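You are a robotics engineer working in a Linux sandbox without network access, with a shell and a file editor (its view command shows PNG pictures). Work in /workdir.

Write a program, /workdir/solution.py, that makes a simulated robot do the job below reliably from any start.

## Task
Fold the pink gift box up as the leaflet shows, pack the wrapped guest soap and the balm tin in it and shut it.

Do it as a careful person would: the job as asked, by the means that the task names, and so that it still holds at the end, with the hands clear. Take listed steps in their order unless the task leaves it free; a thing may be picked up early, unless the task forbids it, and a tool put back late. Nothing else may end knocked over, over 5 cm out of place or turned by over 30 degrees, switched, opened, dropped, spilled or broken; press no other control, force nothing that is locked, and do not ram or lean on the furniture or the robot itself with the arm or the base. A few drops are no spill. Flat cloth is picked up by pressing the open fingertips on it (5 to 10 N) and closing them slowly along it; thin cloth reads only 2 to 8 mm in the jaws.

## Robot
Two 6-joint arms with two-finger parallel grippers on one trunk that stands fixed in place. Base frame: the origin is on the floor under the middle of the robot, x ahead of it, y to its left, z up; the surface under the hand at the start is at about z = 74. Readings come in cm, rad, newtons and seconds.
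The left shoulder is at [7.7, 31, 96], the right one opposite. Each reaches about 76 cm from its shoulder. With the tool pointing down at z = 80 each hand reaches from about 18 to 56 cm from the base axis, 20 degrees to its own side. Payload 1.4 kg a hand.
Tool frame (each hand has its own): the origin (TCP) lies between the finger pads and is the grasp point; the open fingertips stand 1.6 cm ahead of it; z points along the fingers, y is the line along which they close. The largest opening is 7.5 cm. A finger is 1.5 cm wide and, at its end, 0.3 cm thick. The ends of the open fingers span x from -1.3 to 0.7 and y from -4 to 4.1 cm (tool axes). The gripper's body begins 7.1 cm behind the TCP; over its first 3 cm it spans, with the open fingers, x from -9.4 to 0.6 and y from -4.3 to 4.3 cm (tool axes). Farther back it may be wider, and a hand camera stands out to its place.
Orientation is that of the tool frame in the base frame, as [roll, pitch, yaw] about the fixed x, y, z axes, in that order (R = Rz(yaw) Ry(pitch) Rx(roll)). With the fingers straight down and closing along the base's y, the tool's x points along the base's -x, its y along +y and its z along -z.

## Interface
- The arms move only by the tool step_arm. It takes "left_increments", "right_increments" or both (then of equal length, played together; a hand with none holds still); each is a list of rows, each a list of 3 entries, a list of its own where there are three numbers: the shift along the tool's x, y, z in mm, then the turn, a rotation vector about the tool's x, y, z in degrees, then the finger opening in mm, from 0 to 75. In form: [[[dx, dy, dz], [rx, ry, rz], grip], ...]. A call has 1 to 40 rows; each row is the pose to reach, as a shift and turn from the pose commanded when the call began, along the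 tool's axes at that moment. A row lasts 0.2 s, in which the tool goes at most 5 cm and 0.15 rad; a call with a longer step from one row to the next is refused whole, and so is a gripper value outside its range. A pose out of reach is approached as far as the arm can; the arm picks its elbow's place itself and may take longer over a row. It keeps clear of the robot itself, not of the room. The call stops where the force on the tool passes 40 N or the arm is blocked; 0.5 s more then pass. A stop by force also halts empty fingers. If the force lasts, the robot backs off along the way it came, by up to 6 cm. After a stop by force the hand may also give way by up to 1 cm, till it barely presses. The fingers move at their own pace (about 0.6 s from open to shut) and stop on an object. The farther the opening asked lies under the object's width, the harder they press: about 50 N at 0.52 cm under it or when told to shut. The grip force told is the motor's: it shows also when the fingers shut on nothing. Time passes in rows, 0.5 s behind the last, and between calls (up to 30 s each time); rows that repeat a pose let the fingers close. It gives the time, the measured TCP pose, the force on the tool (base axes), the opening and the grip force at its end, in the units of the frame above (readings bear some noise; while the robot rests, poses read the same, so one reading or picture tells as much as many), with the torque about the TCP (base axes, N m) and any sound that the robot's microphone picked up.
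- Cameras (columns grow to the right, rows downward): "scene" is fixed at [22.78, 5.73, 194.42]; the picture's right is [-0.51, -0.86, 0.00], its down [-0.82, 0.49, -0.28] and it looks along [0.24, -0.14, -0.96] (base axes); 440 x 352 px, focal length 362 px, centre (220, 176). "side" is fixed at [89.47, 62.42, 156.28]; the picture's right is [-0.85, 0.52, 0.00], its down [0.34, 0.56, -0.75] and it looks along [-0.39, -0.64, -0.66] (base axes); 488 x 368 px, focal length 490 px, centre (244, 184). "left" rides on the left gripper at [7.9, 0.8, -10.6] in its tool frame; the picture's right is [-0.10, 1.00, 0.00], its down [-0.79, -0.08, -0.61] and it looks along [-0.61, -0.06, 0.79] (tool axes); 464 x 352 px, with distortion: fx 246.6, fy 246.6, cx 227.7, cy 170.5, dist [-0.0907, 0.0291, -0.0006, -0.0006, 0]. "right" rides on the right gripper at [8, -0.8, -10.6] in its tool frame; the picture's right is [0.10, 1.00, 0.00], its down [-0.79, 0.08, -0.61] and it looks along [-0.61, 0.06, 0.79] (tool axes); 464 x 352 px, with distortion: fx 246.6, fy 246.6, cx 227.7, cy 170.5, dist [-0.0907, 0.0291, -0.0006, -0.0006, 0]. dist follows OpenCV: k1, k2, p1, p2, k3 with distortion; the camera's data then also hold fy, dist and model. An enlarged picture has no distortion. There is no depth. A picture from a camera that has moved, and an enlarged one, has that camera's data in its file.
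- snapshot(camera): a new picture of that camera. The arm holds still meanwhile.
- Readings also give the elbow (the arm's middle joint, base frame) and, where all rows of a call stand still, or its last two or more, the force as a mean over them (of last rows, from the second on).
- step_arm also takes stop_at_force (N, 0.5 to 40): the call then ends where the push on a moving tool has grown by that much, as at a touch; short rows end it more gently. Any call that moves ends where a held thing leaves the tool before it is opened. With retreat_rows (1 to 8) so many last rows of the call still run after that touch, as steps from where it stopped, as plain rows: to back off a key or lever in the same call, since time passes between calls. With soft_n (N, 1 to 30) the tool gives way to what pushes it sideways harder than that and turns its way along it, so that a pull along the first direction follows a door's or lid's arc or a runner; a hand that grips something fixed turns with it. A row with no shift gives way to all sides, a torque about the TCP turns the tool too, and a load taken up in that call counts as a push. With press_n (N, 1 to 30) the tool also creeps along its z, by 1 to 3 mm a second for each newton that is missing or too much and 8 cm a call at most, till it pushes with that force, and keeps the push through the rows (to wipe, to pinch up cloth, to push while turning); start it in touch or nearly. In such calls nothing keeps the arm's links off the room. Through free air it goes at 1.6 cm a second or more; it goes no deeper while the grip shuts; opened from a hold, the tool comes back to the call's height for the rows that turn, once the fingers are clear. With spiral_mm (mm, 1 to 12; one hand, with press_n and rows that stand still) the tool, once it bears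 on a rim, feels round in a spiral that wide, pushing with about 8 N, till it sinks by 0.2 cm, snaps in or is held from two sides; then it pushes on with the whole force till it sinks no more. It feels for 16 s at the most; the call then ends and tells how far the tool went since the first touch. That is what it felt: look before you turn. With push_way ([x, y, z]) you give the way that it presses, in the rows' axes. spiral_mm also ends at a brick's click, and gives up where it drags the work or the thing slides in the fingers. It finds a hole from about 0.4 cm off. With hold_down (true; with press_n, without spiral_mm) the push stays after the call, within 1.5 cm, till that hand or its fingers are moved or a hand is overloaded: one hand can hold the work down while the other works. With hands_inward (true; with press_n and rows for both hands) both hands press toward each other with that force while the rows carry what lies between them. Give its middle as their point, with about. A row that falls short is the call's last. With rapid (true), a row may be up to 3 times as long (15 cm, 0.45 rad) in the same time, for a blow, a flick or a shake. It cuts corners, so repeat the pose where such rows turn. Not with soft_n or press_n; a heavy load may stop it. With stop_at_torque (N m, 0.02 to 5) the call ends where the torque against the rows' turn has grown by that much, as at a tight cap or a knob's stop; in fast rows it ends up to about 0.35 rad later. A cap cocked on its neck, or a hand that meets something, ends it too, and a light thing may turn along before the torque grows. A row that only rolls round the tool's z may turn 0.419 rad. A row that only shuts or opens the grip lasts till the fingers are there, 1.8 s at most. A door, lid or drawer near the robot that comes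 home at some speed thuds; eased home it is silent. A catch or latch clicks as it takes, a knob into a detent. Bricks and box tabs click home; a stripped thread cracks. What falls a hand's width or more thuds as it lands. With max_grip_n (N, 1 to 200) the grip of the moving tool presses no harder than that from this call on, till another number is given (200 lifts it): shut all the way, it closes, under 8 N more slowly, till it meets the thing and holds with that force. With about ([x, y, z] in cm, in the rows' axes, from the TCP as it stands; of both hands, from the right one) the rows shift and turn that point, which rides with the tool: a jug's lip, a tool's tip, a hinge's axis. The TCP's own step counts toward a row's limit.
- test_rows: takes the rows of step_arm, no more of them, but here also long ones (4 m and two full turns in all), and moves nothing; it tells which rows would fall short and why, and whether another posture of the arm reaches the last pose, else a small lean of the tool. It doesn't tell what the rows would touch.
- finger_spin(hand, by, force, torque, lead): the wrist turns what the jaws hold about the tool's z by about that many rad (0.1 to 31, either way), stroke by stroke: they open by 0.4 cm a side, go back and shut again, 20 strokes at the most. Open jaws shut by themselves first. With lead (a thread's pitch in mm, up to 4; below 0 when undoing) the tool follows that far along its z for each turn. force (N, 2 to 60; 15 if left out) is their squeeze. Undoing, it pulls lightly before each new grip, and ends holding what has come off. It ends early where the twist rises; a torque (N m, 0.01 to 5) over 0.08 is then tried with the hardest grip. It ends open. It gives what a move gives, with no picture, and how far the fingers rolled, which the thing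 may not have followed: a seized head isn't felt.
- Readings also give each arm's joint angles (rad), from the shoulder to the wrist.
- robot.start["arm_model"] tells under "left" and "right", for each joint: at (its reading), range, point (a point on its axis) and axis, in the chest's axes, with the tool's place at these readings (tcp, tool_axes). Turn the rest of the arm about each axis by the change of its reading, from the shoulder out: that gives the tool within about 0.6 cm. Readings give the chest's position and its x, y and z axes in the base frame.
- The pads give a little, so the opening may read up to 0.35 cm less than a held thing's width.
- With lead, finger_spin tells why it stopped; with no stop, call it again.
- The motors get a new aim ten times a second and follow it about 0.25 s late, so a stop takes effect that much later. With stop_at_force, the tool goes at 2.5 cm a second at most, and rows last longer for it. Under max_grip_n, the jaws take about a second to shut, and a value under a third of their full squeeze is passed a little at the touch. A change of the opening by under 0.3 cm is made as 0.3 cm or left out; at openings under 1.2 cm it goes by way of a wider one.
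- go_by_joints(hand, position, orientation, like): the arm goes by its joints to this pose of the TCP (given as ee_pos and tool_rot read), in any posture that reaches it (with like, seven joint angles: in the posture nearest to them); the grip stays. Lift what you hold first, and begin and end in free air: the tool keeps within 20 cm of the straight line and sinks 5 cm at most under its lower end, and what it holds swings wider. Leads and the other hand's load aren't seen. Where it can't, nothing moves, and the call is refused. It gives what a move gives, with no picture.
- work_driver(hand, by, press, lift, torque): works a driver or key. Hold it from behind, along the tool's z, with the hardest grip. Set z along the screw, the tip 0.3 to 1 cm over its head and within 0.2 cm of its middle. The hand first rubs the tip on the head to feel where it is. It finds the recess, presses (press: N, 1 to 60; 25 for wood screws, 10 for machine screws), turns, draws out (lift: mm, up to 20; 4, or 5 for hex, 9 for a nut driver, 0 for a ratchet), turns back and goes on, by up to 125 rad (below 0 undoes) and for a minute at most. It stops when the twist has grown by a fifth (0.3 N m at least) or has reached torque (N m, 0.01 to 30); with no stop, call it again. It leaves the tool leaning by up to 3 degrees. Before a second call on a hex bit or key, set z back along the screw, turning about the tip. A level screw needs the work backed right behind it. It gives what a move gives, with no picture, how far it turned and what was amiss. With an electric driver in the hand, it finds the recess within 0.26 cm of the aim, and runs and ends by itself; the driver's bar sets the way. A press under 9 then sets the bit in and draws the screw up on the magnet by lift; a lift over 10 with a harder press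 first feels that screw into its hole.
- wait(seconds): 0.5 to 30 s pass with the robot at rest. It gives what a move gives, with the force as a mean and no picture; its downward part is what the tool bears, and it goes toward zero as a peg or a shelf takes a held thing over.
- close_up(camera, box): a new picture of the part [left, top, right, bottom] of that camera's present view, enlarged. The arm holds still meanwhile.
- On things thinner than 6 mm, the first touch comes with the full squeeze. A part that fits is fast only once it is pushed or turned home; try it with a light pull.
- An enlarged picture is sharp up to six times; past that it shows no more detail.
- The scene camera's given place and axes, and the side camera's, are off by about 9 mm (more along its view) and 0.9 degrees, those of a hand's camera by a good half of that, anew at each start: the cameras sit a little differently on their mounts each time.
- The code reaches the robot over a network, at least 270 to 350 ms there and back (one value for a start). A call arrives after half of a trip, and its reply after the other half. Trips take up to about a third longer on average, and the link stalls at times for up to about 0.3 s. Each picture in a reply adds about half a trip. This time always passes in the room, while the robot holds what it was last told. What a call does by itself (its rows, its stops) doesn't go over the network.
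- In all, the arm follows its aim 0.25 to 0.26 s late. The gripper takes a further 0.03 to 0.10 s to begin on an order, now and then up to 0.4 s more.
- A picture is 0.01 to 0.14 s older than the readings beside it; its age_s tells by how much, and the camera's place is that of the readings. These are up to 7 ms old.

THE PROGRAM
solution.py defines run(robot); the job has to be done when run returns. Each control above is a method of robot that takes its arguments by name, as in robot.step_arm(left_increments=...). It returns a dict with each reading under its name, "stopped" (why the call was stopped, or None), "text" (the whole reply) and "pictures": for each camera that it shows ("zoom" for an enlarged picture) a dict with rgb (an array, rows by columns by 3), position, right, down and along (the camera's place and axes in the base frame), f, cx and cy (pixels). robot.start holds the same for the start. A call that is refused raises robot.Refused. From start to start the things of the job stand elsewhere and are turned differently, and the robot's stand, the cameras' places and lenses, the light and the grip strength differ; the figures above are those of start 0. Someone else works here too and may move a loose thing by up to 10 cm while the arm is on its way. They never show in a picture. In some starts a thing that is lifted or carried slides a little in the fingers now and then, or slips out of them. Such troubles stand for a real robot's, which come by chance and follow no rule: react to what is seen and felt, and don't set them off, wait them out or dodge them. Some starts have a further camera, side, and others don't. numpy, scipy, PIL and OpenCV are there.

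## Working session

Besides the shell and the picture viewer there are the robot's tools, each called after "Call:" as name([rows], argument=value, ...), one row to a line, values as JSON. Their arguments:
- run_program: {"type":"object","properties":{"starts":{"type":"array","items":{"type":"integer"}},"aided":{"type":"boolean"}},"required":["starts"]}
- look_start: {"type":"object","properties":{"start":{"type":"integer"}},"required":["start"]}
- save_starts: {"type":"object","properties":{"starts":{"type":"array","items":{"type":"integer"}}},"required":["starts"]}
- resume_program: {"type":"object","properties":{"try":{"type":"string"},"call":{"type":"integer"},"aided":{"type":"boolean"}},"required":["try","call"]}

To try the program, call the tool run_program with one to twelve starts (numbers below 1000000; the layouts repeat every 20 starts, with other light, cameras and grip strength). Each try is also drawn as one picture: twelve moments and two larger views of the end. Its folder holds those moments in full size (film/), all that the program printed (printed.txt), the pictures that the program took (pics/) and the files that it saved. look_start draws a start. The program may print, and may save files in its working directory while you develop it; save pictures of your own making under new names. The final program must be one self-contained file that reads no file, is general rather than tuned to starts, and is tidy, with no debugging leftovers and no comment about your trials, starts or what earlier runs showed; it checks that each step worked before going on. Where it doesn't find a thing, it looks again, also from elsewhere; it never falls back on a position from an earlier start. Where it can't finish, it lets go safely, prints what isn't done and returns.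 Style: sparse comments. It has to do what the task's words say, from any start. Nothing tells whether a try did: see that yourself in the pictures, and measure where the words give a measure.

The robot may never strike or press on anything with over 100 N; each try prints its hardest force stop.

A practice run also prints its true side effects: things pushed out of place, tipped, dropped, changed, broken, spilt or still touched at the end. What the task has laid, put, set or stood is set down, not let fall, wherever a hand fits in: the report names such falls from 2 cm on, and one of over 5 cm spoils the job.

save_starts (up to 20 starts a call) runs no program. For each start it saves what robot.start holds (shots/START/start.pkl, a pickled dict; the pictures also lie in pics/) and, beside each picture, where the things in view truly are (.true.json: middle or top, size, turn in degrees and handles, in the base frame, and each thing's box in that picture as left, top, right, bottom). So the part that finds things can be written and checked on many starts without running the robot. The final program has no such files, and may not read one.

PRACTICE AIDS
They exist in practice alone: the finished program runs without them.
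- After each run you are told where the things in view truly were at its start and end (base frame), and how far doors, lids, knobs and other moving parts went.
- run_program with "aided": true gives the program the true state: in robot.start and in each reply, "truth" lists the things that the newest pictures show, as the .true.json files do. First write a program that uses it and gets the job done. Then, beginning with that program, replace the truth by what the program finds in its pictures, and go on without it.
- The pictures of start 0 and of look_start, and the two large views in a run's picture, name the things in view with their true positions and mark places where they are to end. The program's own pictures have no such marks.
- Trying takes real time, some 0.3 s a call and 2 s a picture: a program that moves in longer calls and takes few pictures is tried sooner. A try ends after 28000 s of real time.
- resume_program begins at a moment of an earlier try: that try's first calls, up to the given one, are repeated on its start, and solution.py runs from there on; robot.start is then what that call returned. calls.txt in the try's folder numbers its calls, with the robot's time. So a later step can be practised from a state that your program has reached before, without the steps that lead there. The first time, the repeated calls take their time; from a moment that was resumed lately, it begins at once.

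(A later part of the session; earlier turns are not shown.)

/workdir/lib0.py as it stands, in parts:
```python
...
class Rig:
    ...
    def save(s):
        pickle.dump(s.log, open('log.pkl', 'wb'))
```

Call:
run_program(starts=[222,224,225,226,227,237])

```text
start 222: the program ran to its end; ended at 2622 s after 1131 calls; force stops 1, the hardest at 40 N; side effects: none; picture: runs/108_start222/film.png
truly, at the start (base frame, cm): pink gift box middle [27.4, -5.3, 74.1], turned -94.0 degrees; wrapped guest soap middle [41.5, 20.9, 75.4], turned 155.0 degrees; pink gift box inside top [27.8, -5.4, 74.3], turned -94.0 degrees; balm tin middle [33.0, 24.9, 75.3], turned 155.0 degrees; pink gift box front wall middle [18.4, -4.8, 74.1], turned to 0.0 degrees (shut 90.0, open 0.0); pink gift box back wall middle [36.4, -5.9, 74.1], turned to -0.0 degrees (shut 90.0, open 0.0); bamboo tray middle [37.7, 22.7, 74.6], turned 155.0 degrees; pink gift box right outer wall middle [26.6, -17.6, 74.1], turned to -0.0 degrees (shut 90.0, open 0.0); pink gift box left outer wall middle [28.1, 6.9, 74.1], turned to -0.0 degrees (shut 90.0, open 0.0); pink gift box right front ear middle [17.8, -15.8, 74.1], turned to -0.0 degrees (shut 90.0, open 0.0); pink gift box left inner wall middle [28.6, 14.3, 74.1], turned to 0.0 degrees (shut 90.0, open 0.0); pink gift box left front ear middle [19.2, 6.2, 74.1], turned to -0.0 degrees (shut 90.0, open 0.0); pink gift box right back ear middle [35.6, -16.9, 74.1], turned to 0.0 degrees (shut 90.0, open 0.0); pink gift box left back ear middle [37.0, 5.1, 74.1], turned to 0.0 degrees (shut 90.0, open 0.0); pink gift box left wall top middle [28.4, 10.6, 74.1], turned to 0.0 degrees (shut 90.0, open 0.0); pink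 gift box right wall top middle [26.4, -21.3, 74.1], turned to 0.0 degrees (shut 90.0, open 0.0)
truly, at the end (base frame, cm): pink gift box middle [41.8, -9.3, 74.1], turned -102.0 degrees; wrapped guest soap middle [42.0, -6.0, 75.3], turned 168.0 degrees; pink gift box inside top [42.2, -9.4, 74.3], turned -102.0 degrees; balm tin middle [41.0, -13.1, 75.2], turned 163.0 degrees; bamboo tray middle [37.7, 22.7, 74.6], turned 155.0 degrees; pink gift box right wall top middle [39.9, -17.6, 81.0], turned to 90.3 degrees (shut 90.0, open 0.0); pink gift box right outer wall middle [39.9, -17.9, 77.6], turned to 89.6 degrees (shut 90.0, open 0.0); pink gift box right front ear middle [36.8, -16.9, 77.4], turned to 89.5 degrees (shut 90.0, open 0.0); pink gift box right back ear middle [42.9, -18.3, 77.4], turned to 89.5 degrees (shut 90.0, open 0.0); pink gift box right inner wall middle [40.0, -17.2, 77.6], turned to 89.1 degrees (shut 90.0, open 0.0); pink gift box right lid wing middle [40.3, -16.9, 78.2], turned to 89.1 degrees (shut 90.0, open 0.0); pink gift box lid middle [41.8, -9.3, 80.7], turned to 91.5 degrees (shut 90.0, open 0.0); pink gift box tuck flap middle [36.5, -8.1, 77.4], turned to 88.1 degrees (shut 90.0, open 0.0); pink gift box front wall middle [36.2, -8.1, 77.5], turned to 89.4 degrees (shut 90.0, open 0.0); pink gift box back wall middle [47.2, -10.5, 77.6], turned to 90.9 degrees (shut 90.0, open 0.0); gift box leaflet middle [72.5, -32.6, 87.3], turned -89.0 degrees
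truly, parts that move: pink gift box front wall turns from 90 (shut) to 0 (open) degrees: 0 at the start, 0 to 144.4 on the way, 89.4 at the end; pink gift box back wall turns from 90 (shut) to 0 (open) degrees: -0 at the start, -0 to 151.8 on the way, 90.9 at the end; pink gift box right outer wall turns from 90 (shut) to 0 (open) degrees: -0 at the start, -0 to 90.4 on the way, 89.6 at the end; pink gift box left outer wall turns from 90 (shut) to 0 (open) degrees: -0 at the start, -0.7 to 92.7 on the way, 89.6 at the end; pink gift box right front ear turns from 90 (shut) to 0 (open) degrees: -0 at the start, -17.3 to 162.8 on the way, 89.5 at the end; pink gift box left inner wall turns from 90 (shut) to 0 (open) degrees: 0 at the start, 0 to 111 on the way, 89.7 at the end; pink gift box left front ear turns from 90 (shut) to 0 (open) degrees: -0 at the start, -17.3 to 170.7 on the way, 89.5 at the end; pink gift box right back ear turns from 90 (shut) to 0 (open) degrees: 0 at the start, -44.7 to 168.2 on the way, 89.5 at the end
Trying again: no free way was found for the right arm
Trying again: a move was cut short
Trying again: the finger slid off the wall
The box is folded, packed and shut.

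start 224: the program ran to its end; ended at 2462 s after 1124 calls; force stops 0; side effects: none; picture: runs/108_start224/film.png
truly, at the start (base frame, cm): pink gift box middle [32.2, -17.3, 74.1], turned -93.0 degrees; wrapped guest soap middle [43.8, 26.1, 75.4], turned -95.0 degrees; pink gift box inside top [32.6, -17.4, 74.3], turned -93.0 degrees; balm tin middle [43.0, 16.8, 75.3], turned -95.0 degrees; pink gift box back wall middle [41.2, -17.8, 74.1], turned to -0.0 degrees (shut 90.0, open 0.0); pink gift box right outer wall middle [31.6, -29.6, 74.1], turned to -0.0 degrees (shut 90.0, open 0.0); pink gift box front wall middle [23.1, -16.9, 74.1], turned to -0.0 degrees (shut 90.0, open 0.0); pink gift box right back ear middle [40.5, -28.8, 74.1], turned to 0.0 degrees (shut 90.0, open 0.0); pink gift box right wall top middle [31.4, -33.3, 74.1], turned to 0.0 degrees (shut 90.0, open 0.0); pink gift box right front ear middle [22.7, -27.9, 74.1], turned to -0.0 degrees (shut 90.0, open 0.0); pink gift box left outer wall middle [32.7, -5.1, 74.1], turned to -0.0 degrees (shut 90.0, open 0.0); pink gift box left back ear middle [41.6, -6.8, 74.1], turned to 0.0 degrees (shut 90.0, open 0.0); pink gift box lid middle [50.1, -18.2, 74.1], turned to -0.0 degrees (shut 90.0, open 0.0); pink gift box right inner wall middle [31.2, -37.0, 74.1], turned to 0.0 degrees (shut 90.0, open 0.0); pink gift box left front ear middle [23.8, -5.9, 74.1], turned to -0.0 degrees (shut 90.0, open 0.0); pink gift box right lid wing middle [49.6, -28.4, 74.1], turned to 0.0 degrees (shut 90.0, open 0.0)
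truly, at the end (base frame, cm): pink gift box middle [37.8, -8.9, 74.1], turned -102.0 degrees; wrapped guest soap middle [37.6, -5.6, 75.3], turned -99.0 degrees; pink gift box inside top [38.2, -8.9, 74.3], turned -102.0 degrees; balm tin middle [36.8, -12.0, 75.2], turned 174.0 degrees; pink gift box right wall top middle [36.1, -17.2, 80.9], turned to 90.5 degrees (shut 90.0, open 0.0); bamboo tray middle [43.4, 22.0, 74.6], turned -95.0 degrees; pink gift box right outer wall middle [36.1, -17.5, 77.6], turned to 89.6 degrees (shut 90.0, open 0.0); pink gift box right back ear middle [39.1, -17.8, 77.4], turned to 89.5 degrees (shut 90.0, open 0.0); pink gift box right inner wall middle [36.2, -16.8, 77.6], turned to 88.9 degrees (shut 90.0, open 0.0); pink gift box right front ear middle [33.0, -16.6, 77.4], turned to 89.5 degrees (shut 90.0, open 0.0); pink gift box right lid wing middle [36.4, -16.5, 78.2], turned to 89.1 degrees (shut 90.0, open 0.0); pink gift box lid middle [37.9, -8.9, 80.7], turned to 91.4 degrees (shut 90.0, open 0.0); pink gift box back wall middle [43.3, -10.0, 77.6], turned to 91.0 degrees (shut 90.0, open 0.0); pink gift box tuck flap middle [32.6, -7.8, 77.4], turned to 88.2 degrees (shut 90.0, open 0.0); pink gift box front wall middle [32.3, -7.7, 77.5], turned to 89.3 degrees (shut 90.0, open 0.0)
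truly, parts that move: pink gift box back wall turns from 90 (shut) to 0 (open) degrees: -0 at the start, -0 to 156.6 on the way, 91 at the end; pink gift box right outer wall turns from 90 (shut) to 0 (open) degrees: -0 at the start, -0 to 90.4 on the way, 89.6 at the end; pink gift box front wall turns from 90 (shut) to 0 (open) degrees: -0 at the start, -0 to 145 on the way, 89.3 at the end; pink gift box right back ear turns from 90 (shut) to 0 (open) degrees: 0 at the start, -61.1 to 171.7 on the way, 89.5 at the end; pink gift box right wall top turns from 90 (shut) to 0 (open) degrees: 0 at the start, 0 to 99.3 on the way, 90.5 at the end; pink gift box right front ear turns from 90 (shut) to 0 (open) degrees: -0 at the start, -19 to 163.8 on the way, 89.5 at the end; pink gift box left outer wall turns from 90 (shut) to 0 (open) degrees: -0 at the start, -0 to 90.7 on the way, 89.6 at the end; pink gift box left back ear turns from 90 (shut) to 0 (open) degrees: 0 at the start, -61.1 to 172 on the way, 89.5 at the end
The box is folded, packed and shut.

start 225: the program ran to its end; ended at 2209 s after 991 calls; force stops 0; side effects: none; picture: runs/108_start225/film.png
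truly, at the start (base frame, cm): pink gift box middle [32.2, -15.2, 74.1], turned -122.0 degrees; wrapped guest soap middle [35.4, 25.9, 75.4], turned -94.0 degrees; pink gift box inside top [32.5, -15.4, 74.3], turned -122.0 degrees; balm tin middle [34.7, 16.5, 75.3], turned -94.0 degrees; pink gift box front wall middle [24.5, -10.4, 74.1], turned to 0.0 degrees (shut 90.0, open 0.0); pink gift box back wall middle [39.8, -20.1, 74.1], turned to -0.0 degrees (shut 90.0, open 0.0); pink gift box left outer wall middle [38.7, -4.9, 74.1], turned to -0.0 degrees (shut 90.0, open 0.0); pink gift box right outer wall middle [25.6, -25.5, 74.1], turned to -0.0 degrees (shut 90.0, open 0.0); pink gift box left front ear middle [30.5, -1.1, 74.1], turned to -0.0 degrees (shut 90.0, open 0.0); pink gift box right front ear middle [18.7, -19.7, 74.1], turned to -0.0 degrees (shut 90.0, open 0.0); pink gift box left back ear middle [45.6, -10.7, 74.1], turned to 0.0 degrees (shut 90.0, open 0.0); pink gift box right back ear middle [33.8, -29.3, 74.1], turned to 0.0 degrees (shut 90.0, open 0.0); pink gift box left wall top middle [40.7, -1.7, 74.1], turned to 0.0 degrees (shut 90.0, open 0.0); pink gift box right wall top middle [23.6, -28.7, 74.1], turned to 0.0 degrees (shut 90.0, open 0.0); pink gift box left inner wall middle [42.7, 1.4, 74.1], turned to 0.0 degrees (shut 90.0, open 0.0); pink gift box right inner wall middle [21.6, -31.8, 74.1], turned to 0.0 degrees (shut 90.0, open 0.0)
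truly, at the end (base frame, cm): pink gift box middle [37.2, -14.4, 74.1], turned -91.0 degrees; wrapped guest soap middle [36.1, -11.2, 75.3], turned 177.0 degrees; pink gift box inside top [37.6, -14.4, 74.3], turned -91.0 degrees; balm tin middle [36.7, -18.5, 75.2], turned -75.0 degrees; pink gift box right wall top middle [37.0, -22.9, 81.0], turned to 89.7 degrees (shut 90.0, open 0.0); pink gift box right outer wall middle [37.0, -23.3, 77.6], turned to 89.6 degrees (shut 90.0, open 0.0); pink gift box right front ear middle [33.8, -22.8, 77.4], turned to 89.5 degrees (shut 90.0, open 0.0); pink gift box right inner wall middle [37.0, -22.5, 77.6], turned to 89.7 degrees (shut 90.0, open 0.0); pink gift box right lid wing middle [37.2, -22.1, 78.2], turned to 89.1 degrees (shut 90.0, open 0.0); pink gift box right back ear middle [40.1, -23.0, 77.4], turned to 89.5 degrees (shut 90.0, open 0.0); bamboo tray middle [35.1, 21.7, 74.6], turned -94.0 degrees; pink gift box lid middle [37.2, -14.4, 80.7], turned to 91.4 degrees (shut 90.0, open 0.0); pink gift box front wall middle [31.5, -14.3, 77.5], turned to 89.3 degrees (shut 90.0, open 0.0); pink gift box tuck flap middle [31.8, -14.3, 77.4], turned to 88.2 degrees (shut 90.0, open 0.0); pink gift box back wall middle [42.8, -14.5, 77.6], turned to 91.0 degrees (shut 90.0, open 0.0)
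truly, parts that move: pink gift box front wall turns from 90 (shut) to 0 (open) degrees: 0 at the start, 0 to 145.4 on the way, 89.3 at the end; pink gift box back wall turns from 90 (shut) to 0 (open) degrees: -0 at the start, -0 to 154.1 on the way, 91 at the end; pink gift box left outer wall turns from 90 (shut) to 0 (open) degrees: -0 at the start, -0 to 90.4 on the way, 89.6 at the end; pink gift box right outer wall turns from 90 (shut) to 0 (open) degrees: -0 at the start, -0.1 to 90.4 on the way, 89.6 at the end; pink gift box left front ear turns from 90 (shut) to 0 (open) degrees: -0 at the start, -20.6 to 165.8 on the way, 89.5 at the end; pink gift box right front ear turns from 90 (shut) to 0 (open) degrees: -0 at the start, -20.6 to 162 on the way, 89.5 at the end; pink gift box left back ear turns from 90 (shut) to 0 (open) degrees: 0 at the start, -52.6 to 172 on the way, 89.5 at the end; pink gift box right back ear turns from 90 (shut) to 0 (open) degrees: 0 at the start, -52.6 to 165.8 on the way, 89.5 at the end
The box is folded, packed and shut.

start 226: the program ran to its end; ended at 2013 s after 928 calls; force stops 0; side effects: none; picture: runs/108_start226/film.png
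truly, at the start (base frame, cm): pink gift box middle [40.6, -14.0, 74.1], turned -119.0 degrees; wrapped guest soap middle [56.9, 24.0, 75.4], turned -146.0 degrees; pink gift box inside top [40.9, -14.2, 74.3], turned -119.0 degrees; balm tin middle [49.1, 18.8, 75.3], turned -146.0 degrees; pink gift box right front ear middle [27.4, -19.2, 74.1], turned to -0.0 degrees (shut 90.0, open 0.0); pink gift box front wall middle [32.7, -9.5, 74.1], turned to 0.0 degrees (shut 90.0, open 0.0); pink gift box right outer wall middle [34.5, -24.6, 74.1], turned to -0.0 degrees (shut 90.0, open 0.0); pink gift box right wall top middle [32.7, -27.9, 74.1], turned to 0.0 degrees (shut 90.0, open 0.0); pink gift box right inner wall middle [30.9, -31.1, 74.1], turned to 0.0 degrees (shut 90.0, open 0.0); pink gift box left front ear middle [38.2, 0.0, 74.1], turned to -0.0 degrees (shut 90.0, open 0.0); pink gift box right back ear middle [42.9, -27.9, 74.1], turned to 0.0 degrees (shut 90.0, open 0.0); pink gift box back wall middle [48.5, -18.4, 74.1], turned to -0.0 degrees (shut 90.0, open 0.0); pink gift box left outer wall middle [46.6, -3.3, 74.1], turned to -0.0 degrees (shut 90.0, open 0.0); pink gift box left wall top middle [48.4, -0.1, 74.1], turned to 0.0 degrees (shut 90.0, open 0.0); pink gift box left back ear middle [53.7, -8.8, 74.1], turned to 0.0 degrees (shut 90.0, open 0.0); pink gift box right lid wing middle [51.2, -31.7, 74.1], turned to 0.0 degrees (shut 90.0, open 0.0)
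truly, at the end (base frame, cm): pink gift box middle [36.4, -11.4, 74.1], turned -96.0 degrees; wrapped guest soap middle [36.1, -8.2, 75.3], turned 175.0 degrees; pink gift box inside top [36.8, -11.4, 74.3], turned -96.0 degrees; balm tin middle [34.9, -15.2, 75.2], turned 147.0 degrees; pink gift box right wall top middle [35.5, -19.9, 81.0], turned to 90.4 degrees (shut 90.0, open 0.0); pink gift box right outer wall middle [35.5, -20.2, 77.6], turned to 89.6 degrees (shut 90.0, open 0.0); pink gift box right front ear middle [32.4, -19.5, 77.4], turned to 89.5 degrees (shut 90.0, open 0.0); pink gift box right back ear middle [38.6, -20.2, 77.4], turned to 89.5 degrees (shut 90.0, open 0.0); pink gift box right inner wall middle [35.5, -19.5, 77.6], turned to 89.0 degrees (shut 90.0, open 0.0); pink gift box right lid wing middle [35.7, -19.1, 78.2], turned to 89.1 degrees (shut 90.0, open 0.0); pink gift box lid middle [36.4, -11.4, 80.7], turned to 91.4 degrees (shut 90.0, open 0.0); bamboo tray middle [53.4, 21.7, 74.6], turned -146.0 degrees; pink gift box back wall middle [41.9, -11.9, 77.6], turned to 91.0 degrees (shut 90.0, open 0.0); pink gift box tuck flap middle [31.0, -10.8, 77.4], turned to 88.2 degrees (shut 90.0, open 0.0); pink gift box front wall middle [30.7, -10.8, 77.5], turned to 89.3 degrees (shut 90.0, open 0.0)
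truly, parts that move: pink gift box right front ear turns from 90 (shut) to 0 (open) degrees: -0 at the start, -15.7 to 162.6 on the way, 89.5 at the end; pink gift box front wall turns from 90 (shut) to 0 (open) degrees: 0 at the start, 0 to 143.7 on the way, 89.3 at the end; pink gift box right outer wall turns from 90 (shut) to 0 (open) degrees: -0 at the start, -0 to 90.4 on the way, 89.6 at the end; pink gift box right wall top turns from 90 (shut) to 0 (open) degrees: 0 at the start, 0 to 99.6 on the way, 90.4 at the end; pink gift box right inner wall turns from 90 (shut) to 0 (open) degrees: 0 at the start, -0.1 to 106.9 on the way, 89 at the end; pink gift box left front ear turns from 90 (shut) to 0 (open) degrees: -0 at the start, -15.7 to 166.3 on the way, 89.5 at the end; pink gift box right back ear turns from 90 (shut) to 0 (open) degrees: 0 at the start, -54.8 to 172 on the way, 89.5 at the end; pink gift box back wall turns from 90 (shut) to 0 (open) degrees: -0 at the start, -0 to 154.7 on the way, 91 at the end
The box is folded, packed and shut.

start 227: the program ran to its end; ended at 2154 s after 996 calls; force stops 1, the hardest at 40 N; side effects: none; picture: runs/108_start227/film.png
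truly, at the start (base frame, cm): pink gift box middle [27.1, -6.9, 74.1], turned -91.0 degrees; wrapped guest soap middle [42.9, 31.3, 75.4], turned -154.0 degrees; pink gift box inside top [27.5, -6.9, 74.3], turned -91.0 degrees; balm tin middle [34.5, 27.2, 75.3], turned -154.0 degrees; bamboo tray middle [39.1, 29.5, 74.6], turned -154.0 degrees; pink gift box right inner wall middle [26.7, -26.6, 74.1], turned to 0.0 degrees (shut 90.0, open 0.0); pink gift box right wall top middle [26.7, -22.9, 74.1], turned to 0.0 degrees (shut 90.0, open 0.0); pink gift box left inner wall middle [27.5, 12.7, 74.1], turned to 0.0 degrees (shut 90.0, open 0.0); pink gift box right outer wall middle [26.8, -19.2, 74.1], turned to -0.0 degrees (shut 90.0, open 0.0); pink gift box right back ear middle [35.8, -18.1, 74.1], turned to 0.0 degrees (shut 90.0, open 0.0); pink gift box left wall top middle [27.5, 9.1, 74.1], turned to 0.0 degrees (shut 90.0, open 0.0); pink gift box right front ear middle [17.9, -17.7, 74.1], turned to -0.0 degrees (shut 90.0, open 0.0); pink gift box left outer wall middle [27.4, 5.3, 74.1], turned to -0.0 degrees (shut 90.0, open 0.0); pink gift box left back ear middle [36.3, 3.9, 74.1], turned to 0.0 degrees (shut 90.0, open 0.0); pink gift box right lid wing middle [44.8, -17.5, 74.1], turned to 0.0 degrees (shut 90.0, open 0.0); pink gift box left lid wing middle [45.3, 2.9, 74.1], turned to 0.0 degrees (shut 90.0, open 0.0)
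truly, at the end (base frame, cm): pink gift box middle [40.6, -14.0, 74.1], turned -89.0 degrees; wrapped guest soap middle [40.0, -11.0, 75.3], turned -177.0 degrees; pink gift box inside top [41.0, -14.0, 74.3], turned -89.0 degrees; balm tin middle [40.3, -17.8, 75.2], turned 146.0 degrees; bamboo tray middle [39.1, 29.5, 74.6], turned -154.0 degrees; pink gift box right wall top middle [40.6, -22.5, 81.0], turned to 90.0 degrees (shut 90.0, open 0.0); pink gift box right front ear middle [37.5, -22.5, 77.4], turned to 89.5 degrees (shut 90.0, open 0.0); pink gift box right outer wall middle [40.7, -22.9, 77.6], turned to 89.6 degrees (shut 90.0, open 0.0); pink gift box right inner wall middle [40.6, -22.1, 77.6], turned to 89.4 degrees (shut 90.0, open 0.0); pink gift box right lid wing middle [40.8, -21.7, 78.2], turned to 89.1 degrees (shut 90.0, open 0.0); pink gift box right back ear middle [43.7, -22.5, 77.4], turned to 89.5 degrees (shut 90.0, open 0.0); pink gift box lid middle [40.6, -14.0, 80.7], turned to 91.5 degrees (shut 90.0, open 0.0); pink gift box front wall middle [34.9, -14.1, 77.5], turned to 89.3 degrees (shut 90.0, open 0.0); pink gift box tuck flap middle [35.2, -14.1, 77.4], turned to 88.1 degrees (shut 90.0, open 0.0); pink gift box back wall middle [46.2, -13.9, 77.6], turned to 90.9 degrees (shut 90.0, open 0.0)
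truly, parts that move: pink gift box right inner wall turns from 90 (shut) to 0 (open) degrees: 0 at the start, 0 to 108.8 on the way, 89.4 at the end; pink gift box right wall top turns from 90 (shut) to 0 (open) degrees: 0 at the start, 0 to 99.6 on the way, 90 at the end; pink gift box left inner wall turns from 90 (shut) to 0 (open) degrees: 0 at the start, -0.1 to 106.5 on the way, 89.6 at the end; pink gift box right outer wall turns from 90 (shut) to 0 (open) degrees: -0 at the start, -0.1 to 90.4 on the way, 89.6 at the end; pink gift box right back ear turns from 90 (shut) to 0 (open) degrees: 0 at the start, -51.1 to 169.5 on the way, 89.5 at the end; pink gift box left wall top turns from 90 (shut) to 0 (open) degrees: 0 at the start, 0 to 99.4 on the way, 89.8 at the end; pink gift box right front ear turns from 90 (shut) to 0 (open) degrees: -0 at the start, -16.6 to 161.6 on the way, 89.5 at the end; pink gift box left outer wall turns from 90 (shut) to 0 (open) degrees: -0 at the start, -0 to 90.8 on the way, 89.6 at the end
The box is folded, packed and shut.

start 237: the program ran to its end; ended at 2561 s after 1074 calls; force stops 1, the hardest at 40 N; side effects: none; picture: runs/108_start237/film.png
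truly, at the start (base frame, cm): pink gift box middle [27.7, -22.4, 74.1], turned -54.0 degrees; wrapped guest soap middle [33.1, 11.9, 75.4], turned 133.0 degrees; pink gift box inside top [28.0, -22.2, 74.3], turned -54.0 degrees; balm tin middle [26.7, 18.8, 75.3], turned 133.0 degrees; bamboo tray middle [30.2, 15.0, 74.6], turned 133.0 degrees; pink gift box left lid wing middle [36.2, -3.6, 74.1], turned to 0.0 degrees (shut 90.0, open 0.0); pink gift box left back ear middle [28.4, -8.3, 74.1], turned to 0.0 degrees (shut 90.0, open 0.0); pink gift box left inner wall middle [16.1, -6.5, 74.1], turned to 0.0 degrees (shut 90.0, open 0.0); pink gift box left wall top middle [18.3, -9.5, 74.1], turned to 0.0 degrees (shut 90.0, open 0.0); pink gift box left outer wall middle [20.5, -12.5, 74.1], turned to -0.0 degrees (shut 90.0, open 0.0); pink gift box back wall middle [35.0, -17.1, 74.1], turned to -0.0 degrees (shut 90.0, open 0.0); pink gift box right outer wall middle [34.9, -32.3, 74.1], turned to -0.0 degrees (shut 90.0, open 0.0); pink gift box right back ear middle [41.4, -26.1, 74.1], turned to 0.0 degrees (shut 90.0, open 0.0); pink gift box front wall middle [20.4, -27.7, 74.1], turned to 0.0 degrees (shut 90.0, open 0.0); pink gift box right wall top middle [37.1, -35.3, 74.1], turned to 0.0 degrees (shut 90.0, open 0.0); pink gift box right front ear middle [27.0, -36.5, 74.1], turned to -0.0 degrees (shut 90.0, open 0.0)
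truly, at the end (base frame, cm): pink gift box middle [43.5, -17.0, 74.1], turned -121.0 degrees; wrapped guest soap middle [44.7, -14.2, 75.3], turned 149.0 degrees; pink gift box inside top [43.8, -17.2, 74.3], turned -121.0 degrees; balm tin middle [41.0, -20.2, 75.2], turned 164.0 degrees; pink gift box right wall top middle [39.1, -24.3, 81.0], turned to 88.9 degrees (shut 90.0, open 0.0); pink gift box right back ear middle [41.7, -25.9, 77.4], turned to 89.5 degrees (shut 90.0, open 0.0); pink gift box right outer wall middle [38.9, -24.6, 77.6], turned to 89.6 degrees (shut 90.0, open 0.0); pink gift box right lid wing middle [39.6, -23.7, 78.2], turned to 89.1 degrees (shut 90.0, open 0.0); pink gift box right inner wall middle [39.3, -24.0, 77.6], turned to 90.5 degrees (shut 90.0, open 0.0); pink gift box right front ear middle [36.4, -22.7, 77.4], turned to 89.5 degrees (shut 90.0, open 0.0); pink gift box lid middle [43.5, -17.0, 80.7], turned to 91.4 degrees (shut 90.0, open 0.0); pink gift box back wall middle [48.3, -19.8, 77.6], turned to 91.0 degrees (shut 90.0, open 0.0); pink gift box tuck flap middle [38.8, -14.2, 77.4], turned to 88.2 degrees (shut 90.0, open 0.0); pink gift box front wall middle [38.6, -14.1, 77.5], turned to 89.2 degrees (shut 90.0, open 0.0); bamboo tray middle [30.2, 15.0, 74.6], turned 133.0 degrees; gift box leaflet middle [70.8, -33.5, 87.3], turned -100.0 degrees
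truly, parts that move: pink gift box left lid wing turns from 90 (shut) to 0 (open) degrees: 0 at the start, 0 to 171.9 on the way, 90.2 at the end; pink gift box left back ear turns from 90 (shut) to 0 (open) degrees: 0 at the start, -37.7 to 170.8 on the way, 89.5 at the end; pink gift box left inner wall turns from 90 (shut) to 0 (open) degrees: 0 at the start, 0 to 111.4 on the way, 90.4 at the end; pink gift box left wall top turns from 90 (shut) to 0 (open) degrees: 0 at the start, -0.1 to 99.6 on the way, 89 at the end; pink gift box left outer wall turns from 90 (shut) to 0 (open) degrees: -0 at the start, -0 to 90.5 on the way, 89.6 at the end; pink gift box back wall turns from 90 (shut) to 0 (open) degrees: -0 at the start, -0.1 to 150.3 on the way, 91 at the end; pink gift box right outer wall turns from 90 (shut) to 0 (open) degrees: -0 at the start, -0 to 90.4 on the way, 89.6 at the end; pink gift box right back ear turns from 90 (shut) to 0 (open) degrees: 0 at the start, -37.7 to 172 on the way, 89.5 at the end
Trying again: a move was cut short
Trying again: the box has moved
The box is folded, packed and shut.
```

```bash
cd /workdir
python - <<'E'
from PIL import Image
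W=Image.new('RGB',(1500,800))
for i,s in enumerate((222,224,225,226,227,237)):
    import glob
    f=sorted(glob.glob('runs/108_start%d/film/*.png'%s))[-1]
    im=Image.open(f).convert('RGB'); W.paste(im.resize((500,400),Image.LANCZOS),(i%3*500,i//3*400))
W.save('v/a.png')
E
```

```text
(no output)
```

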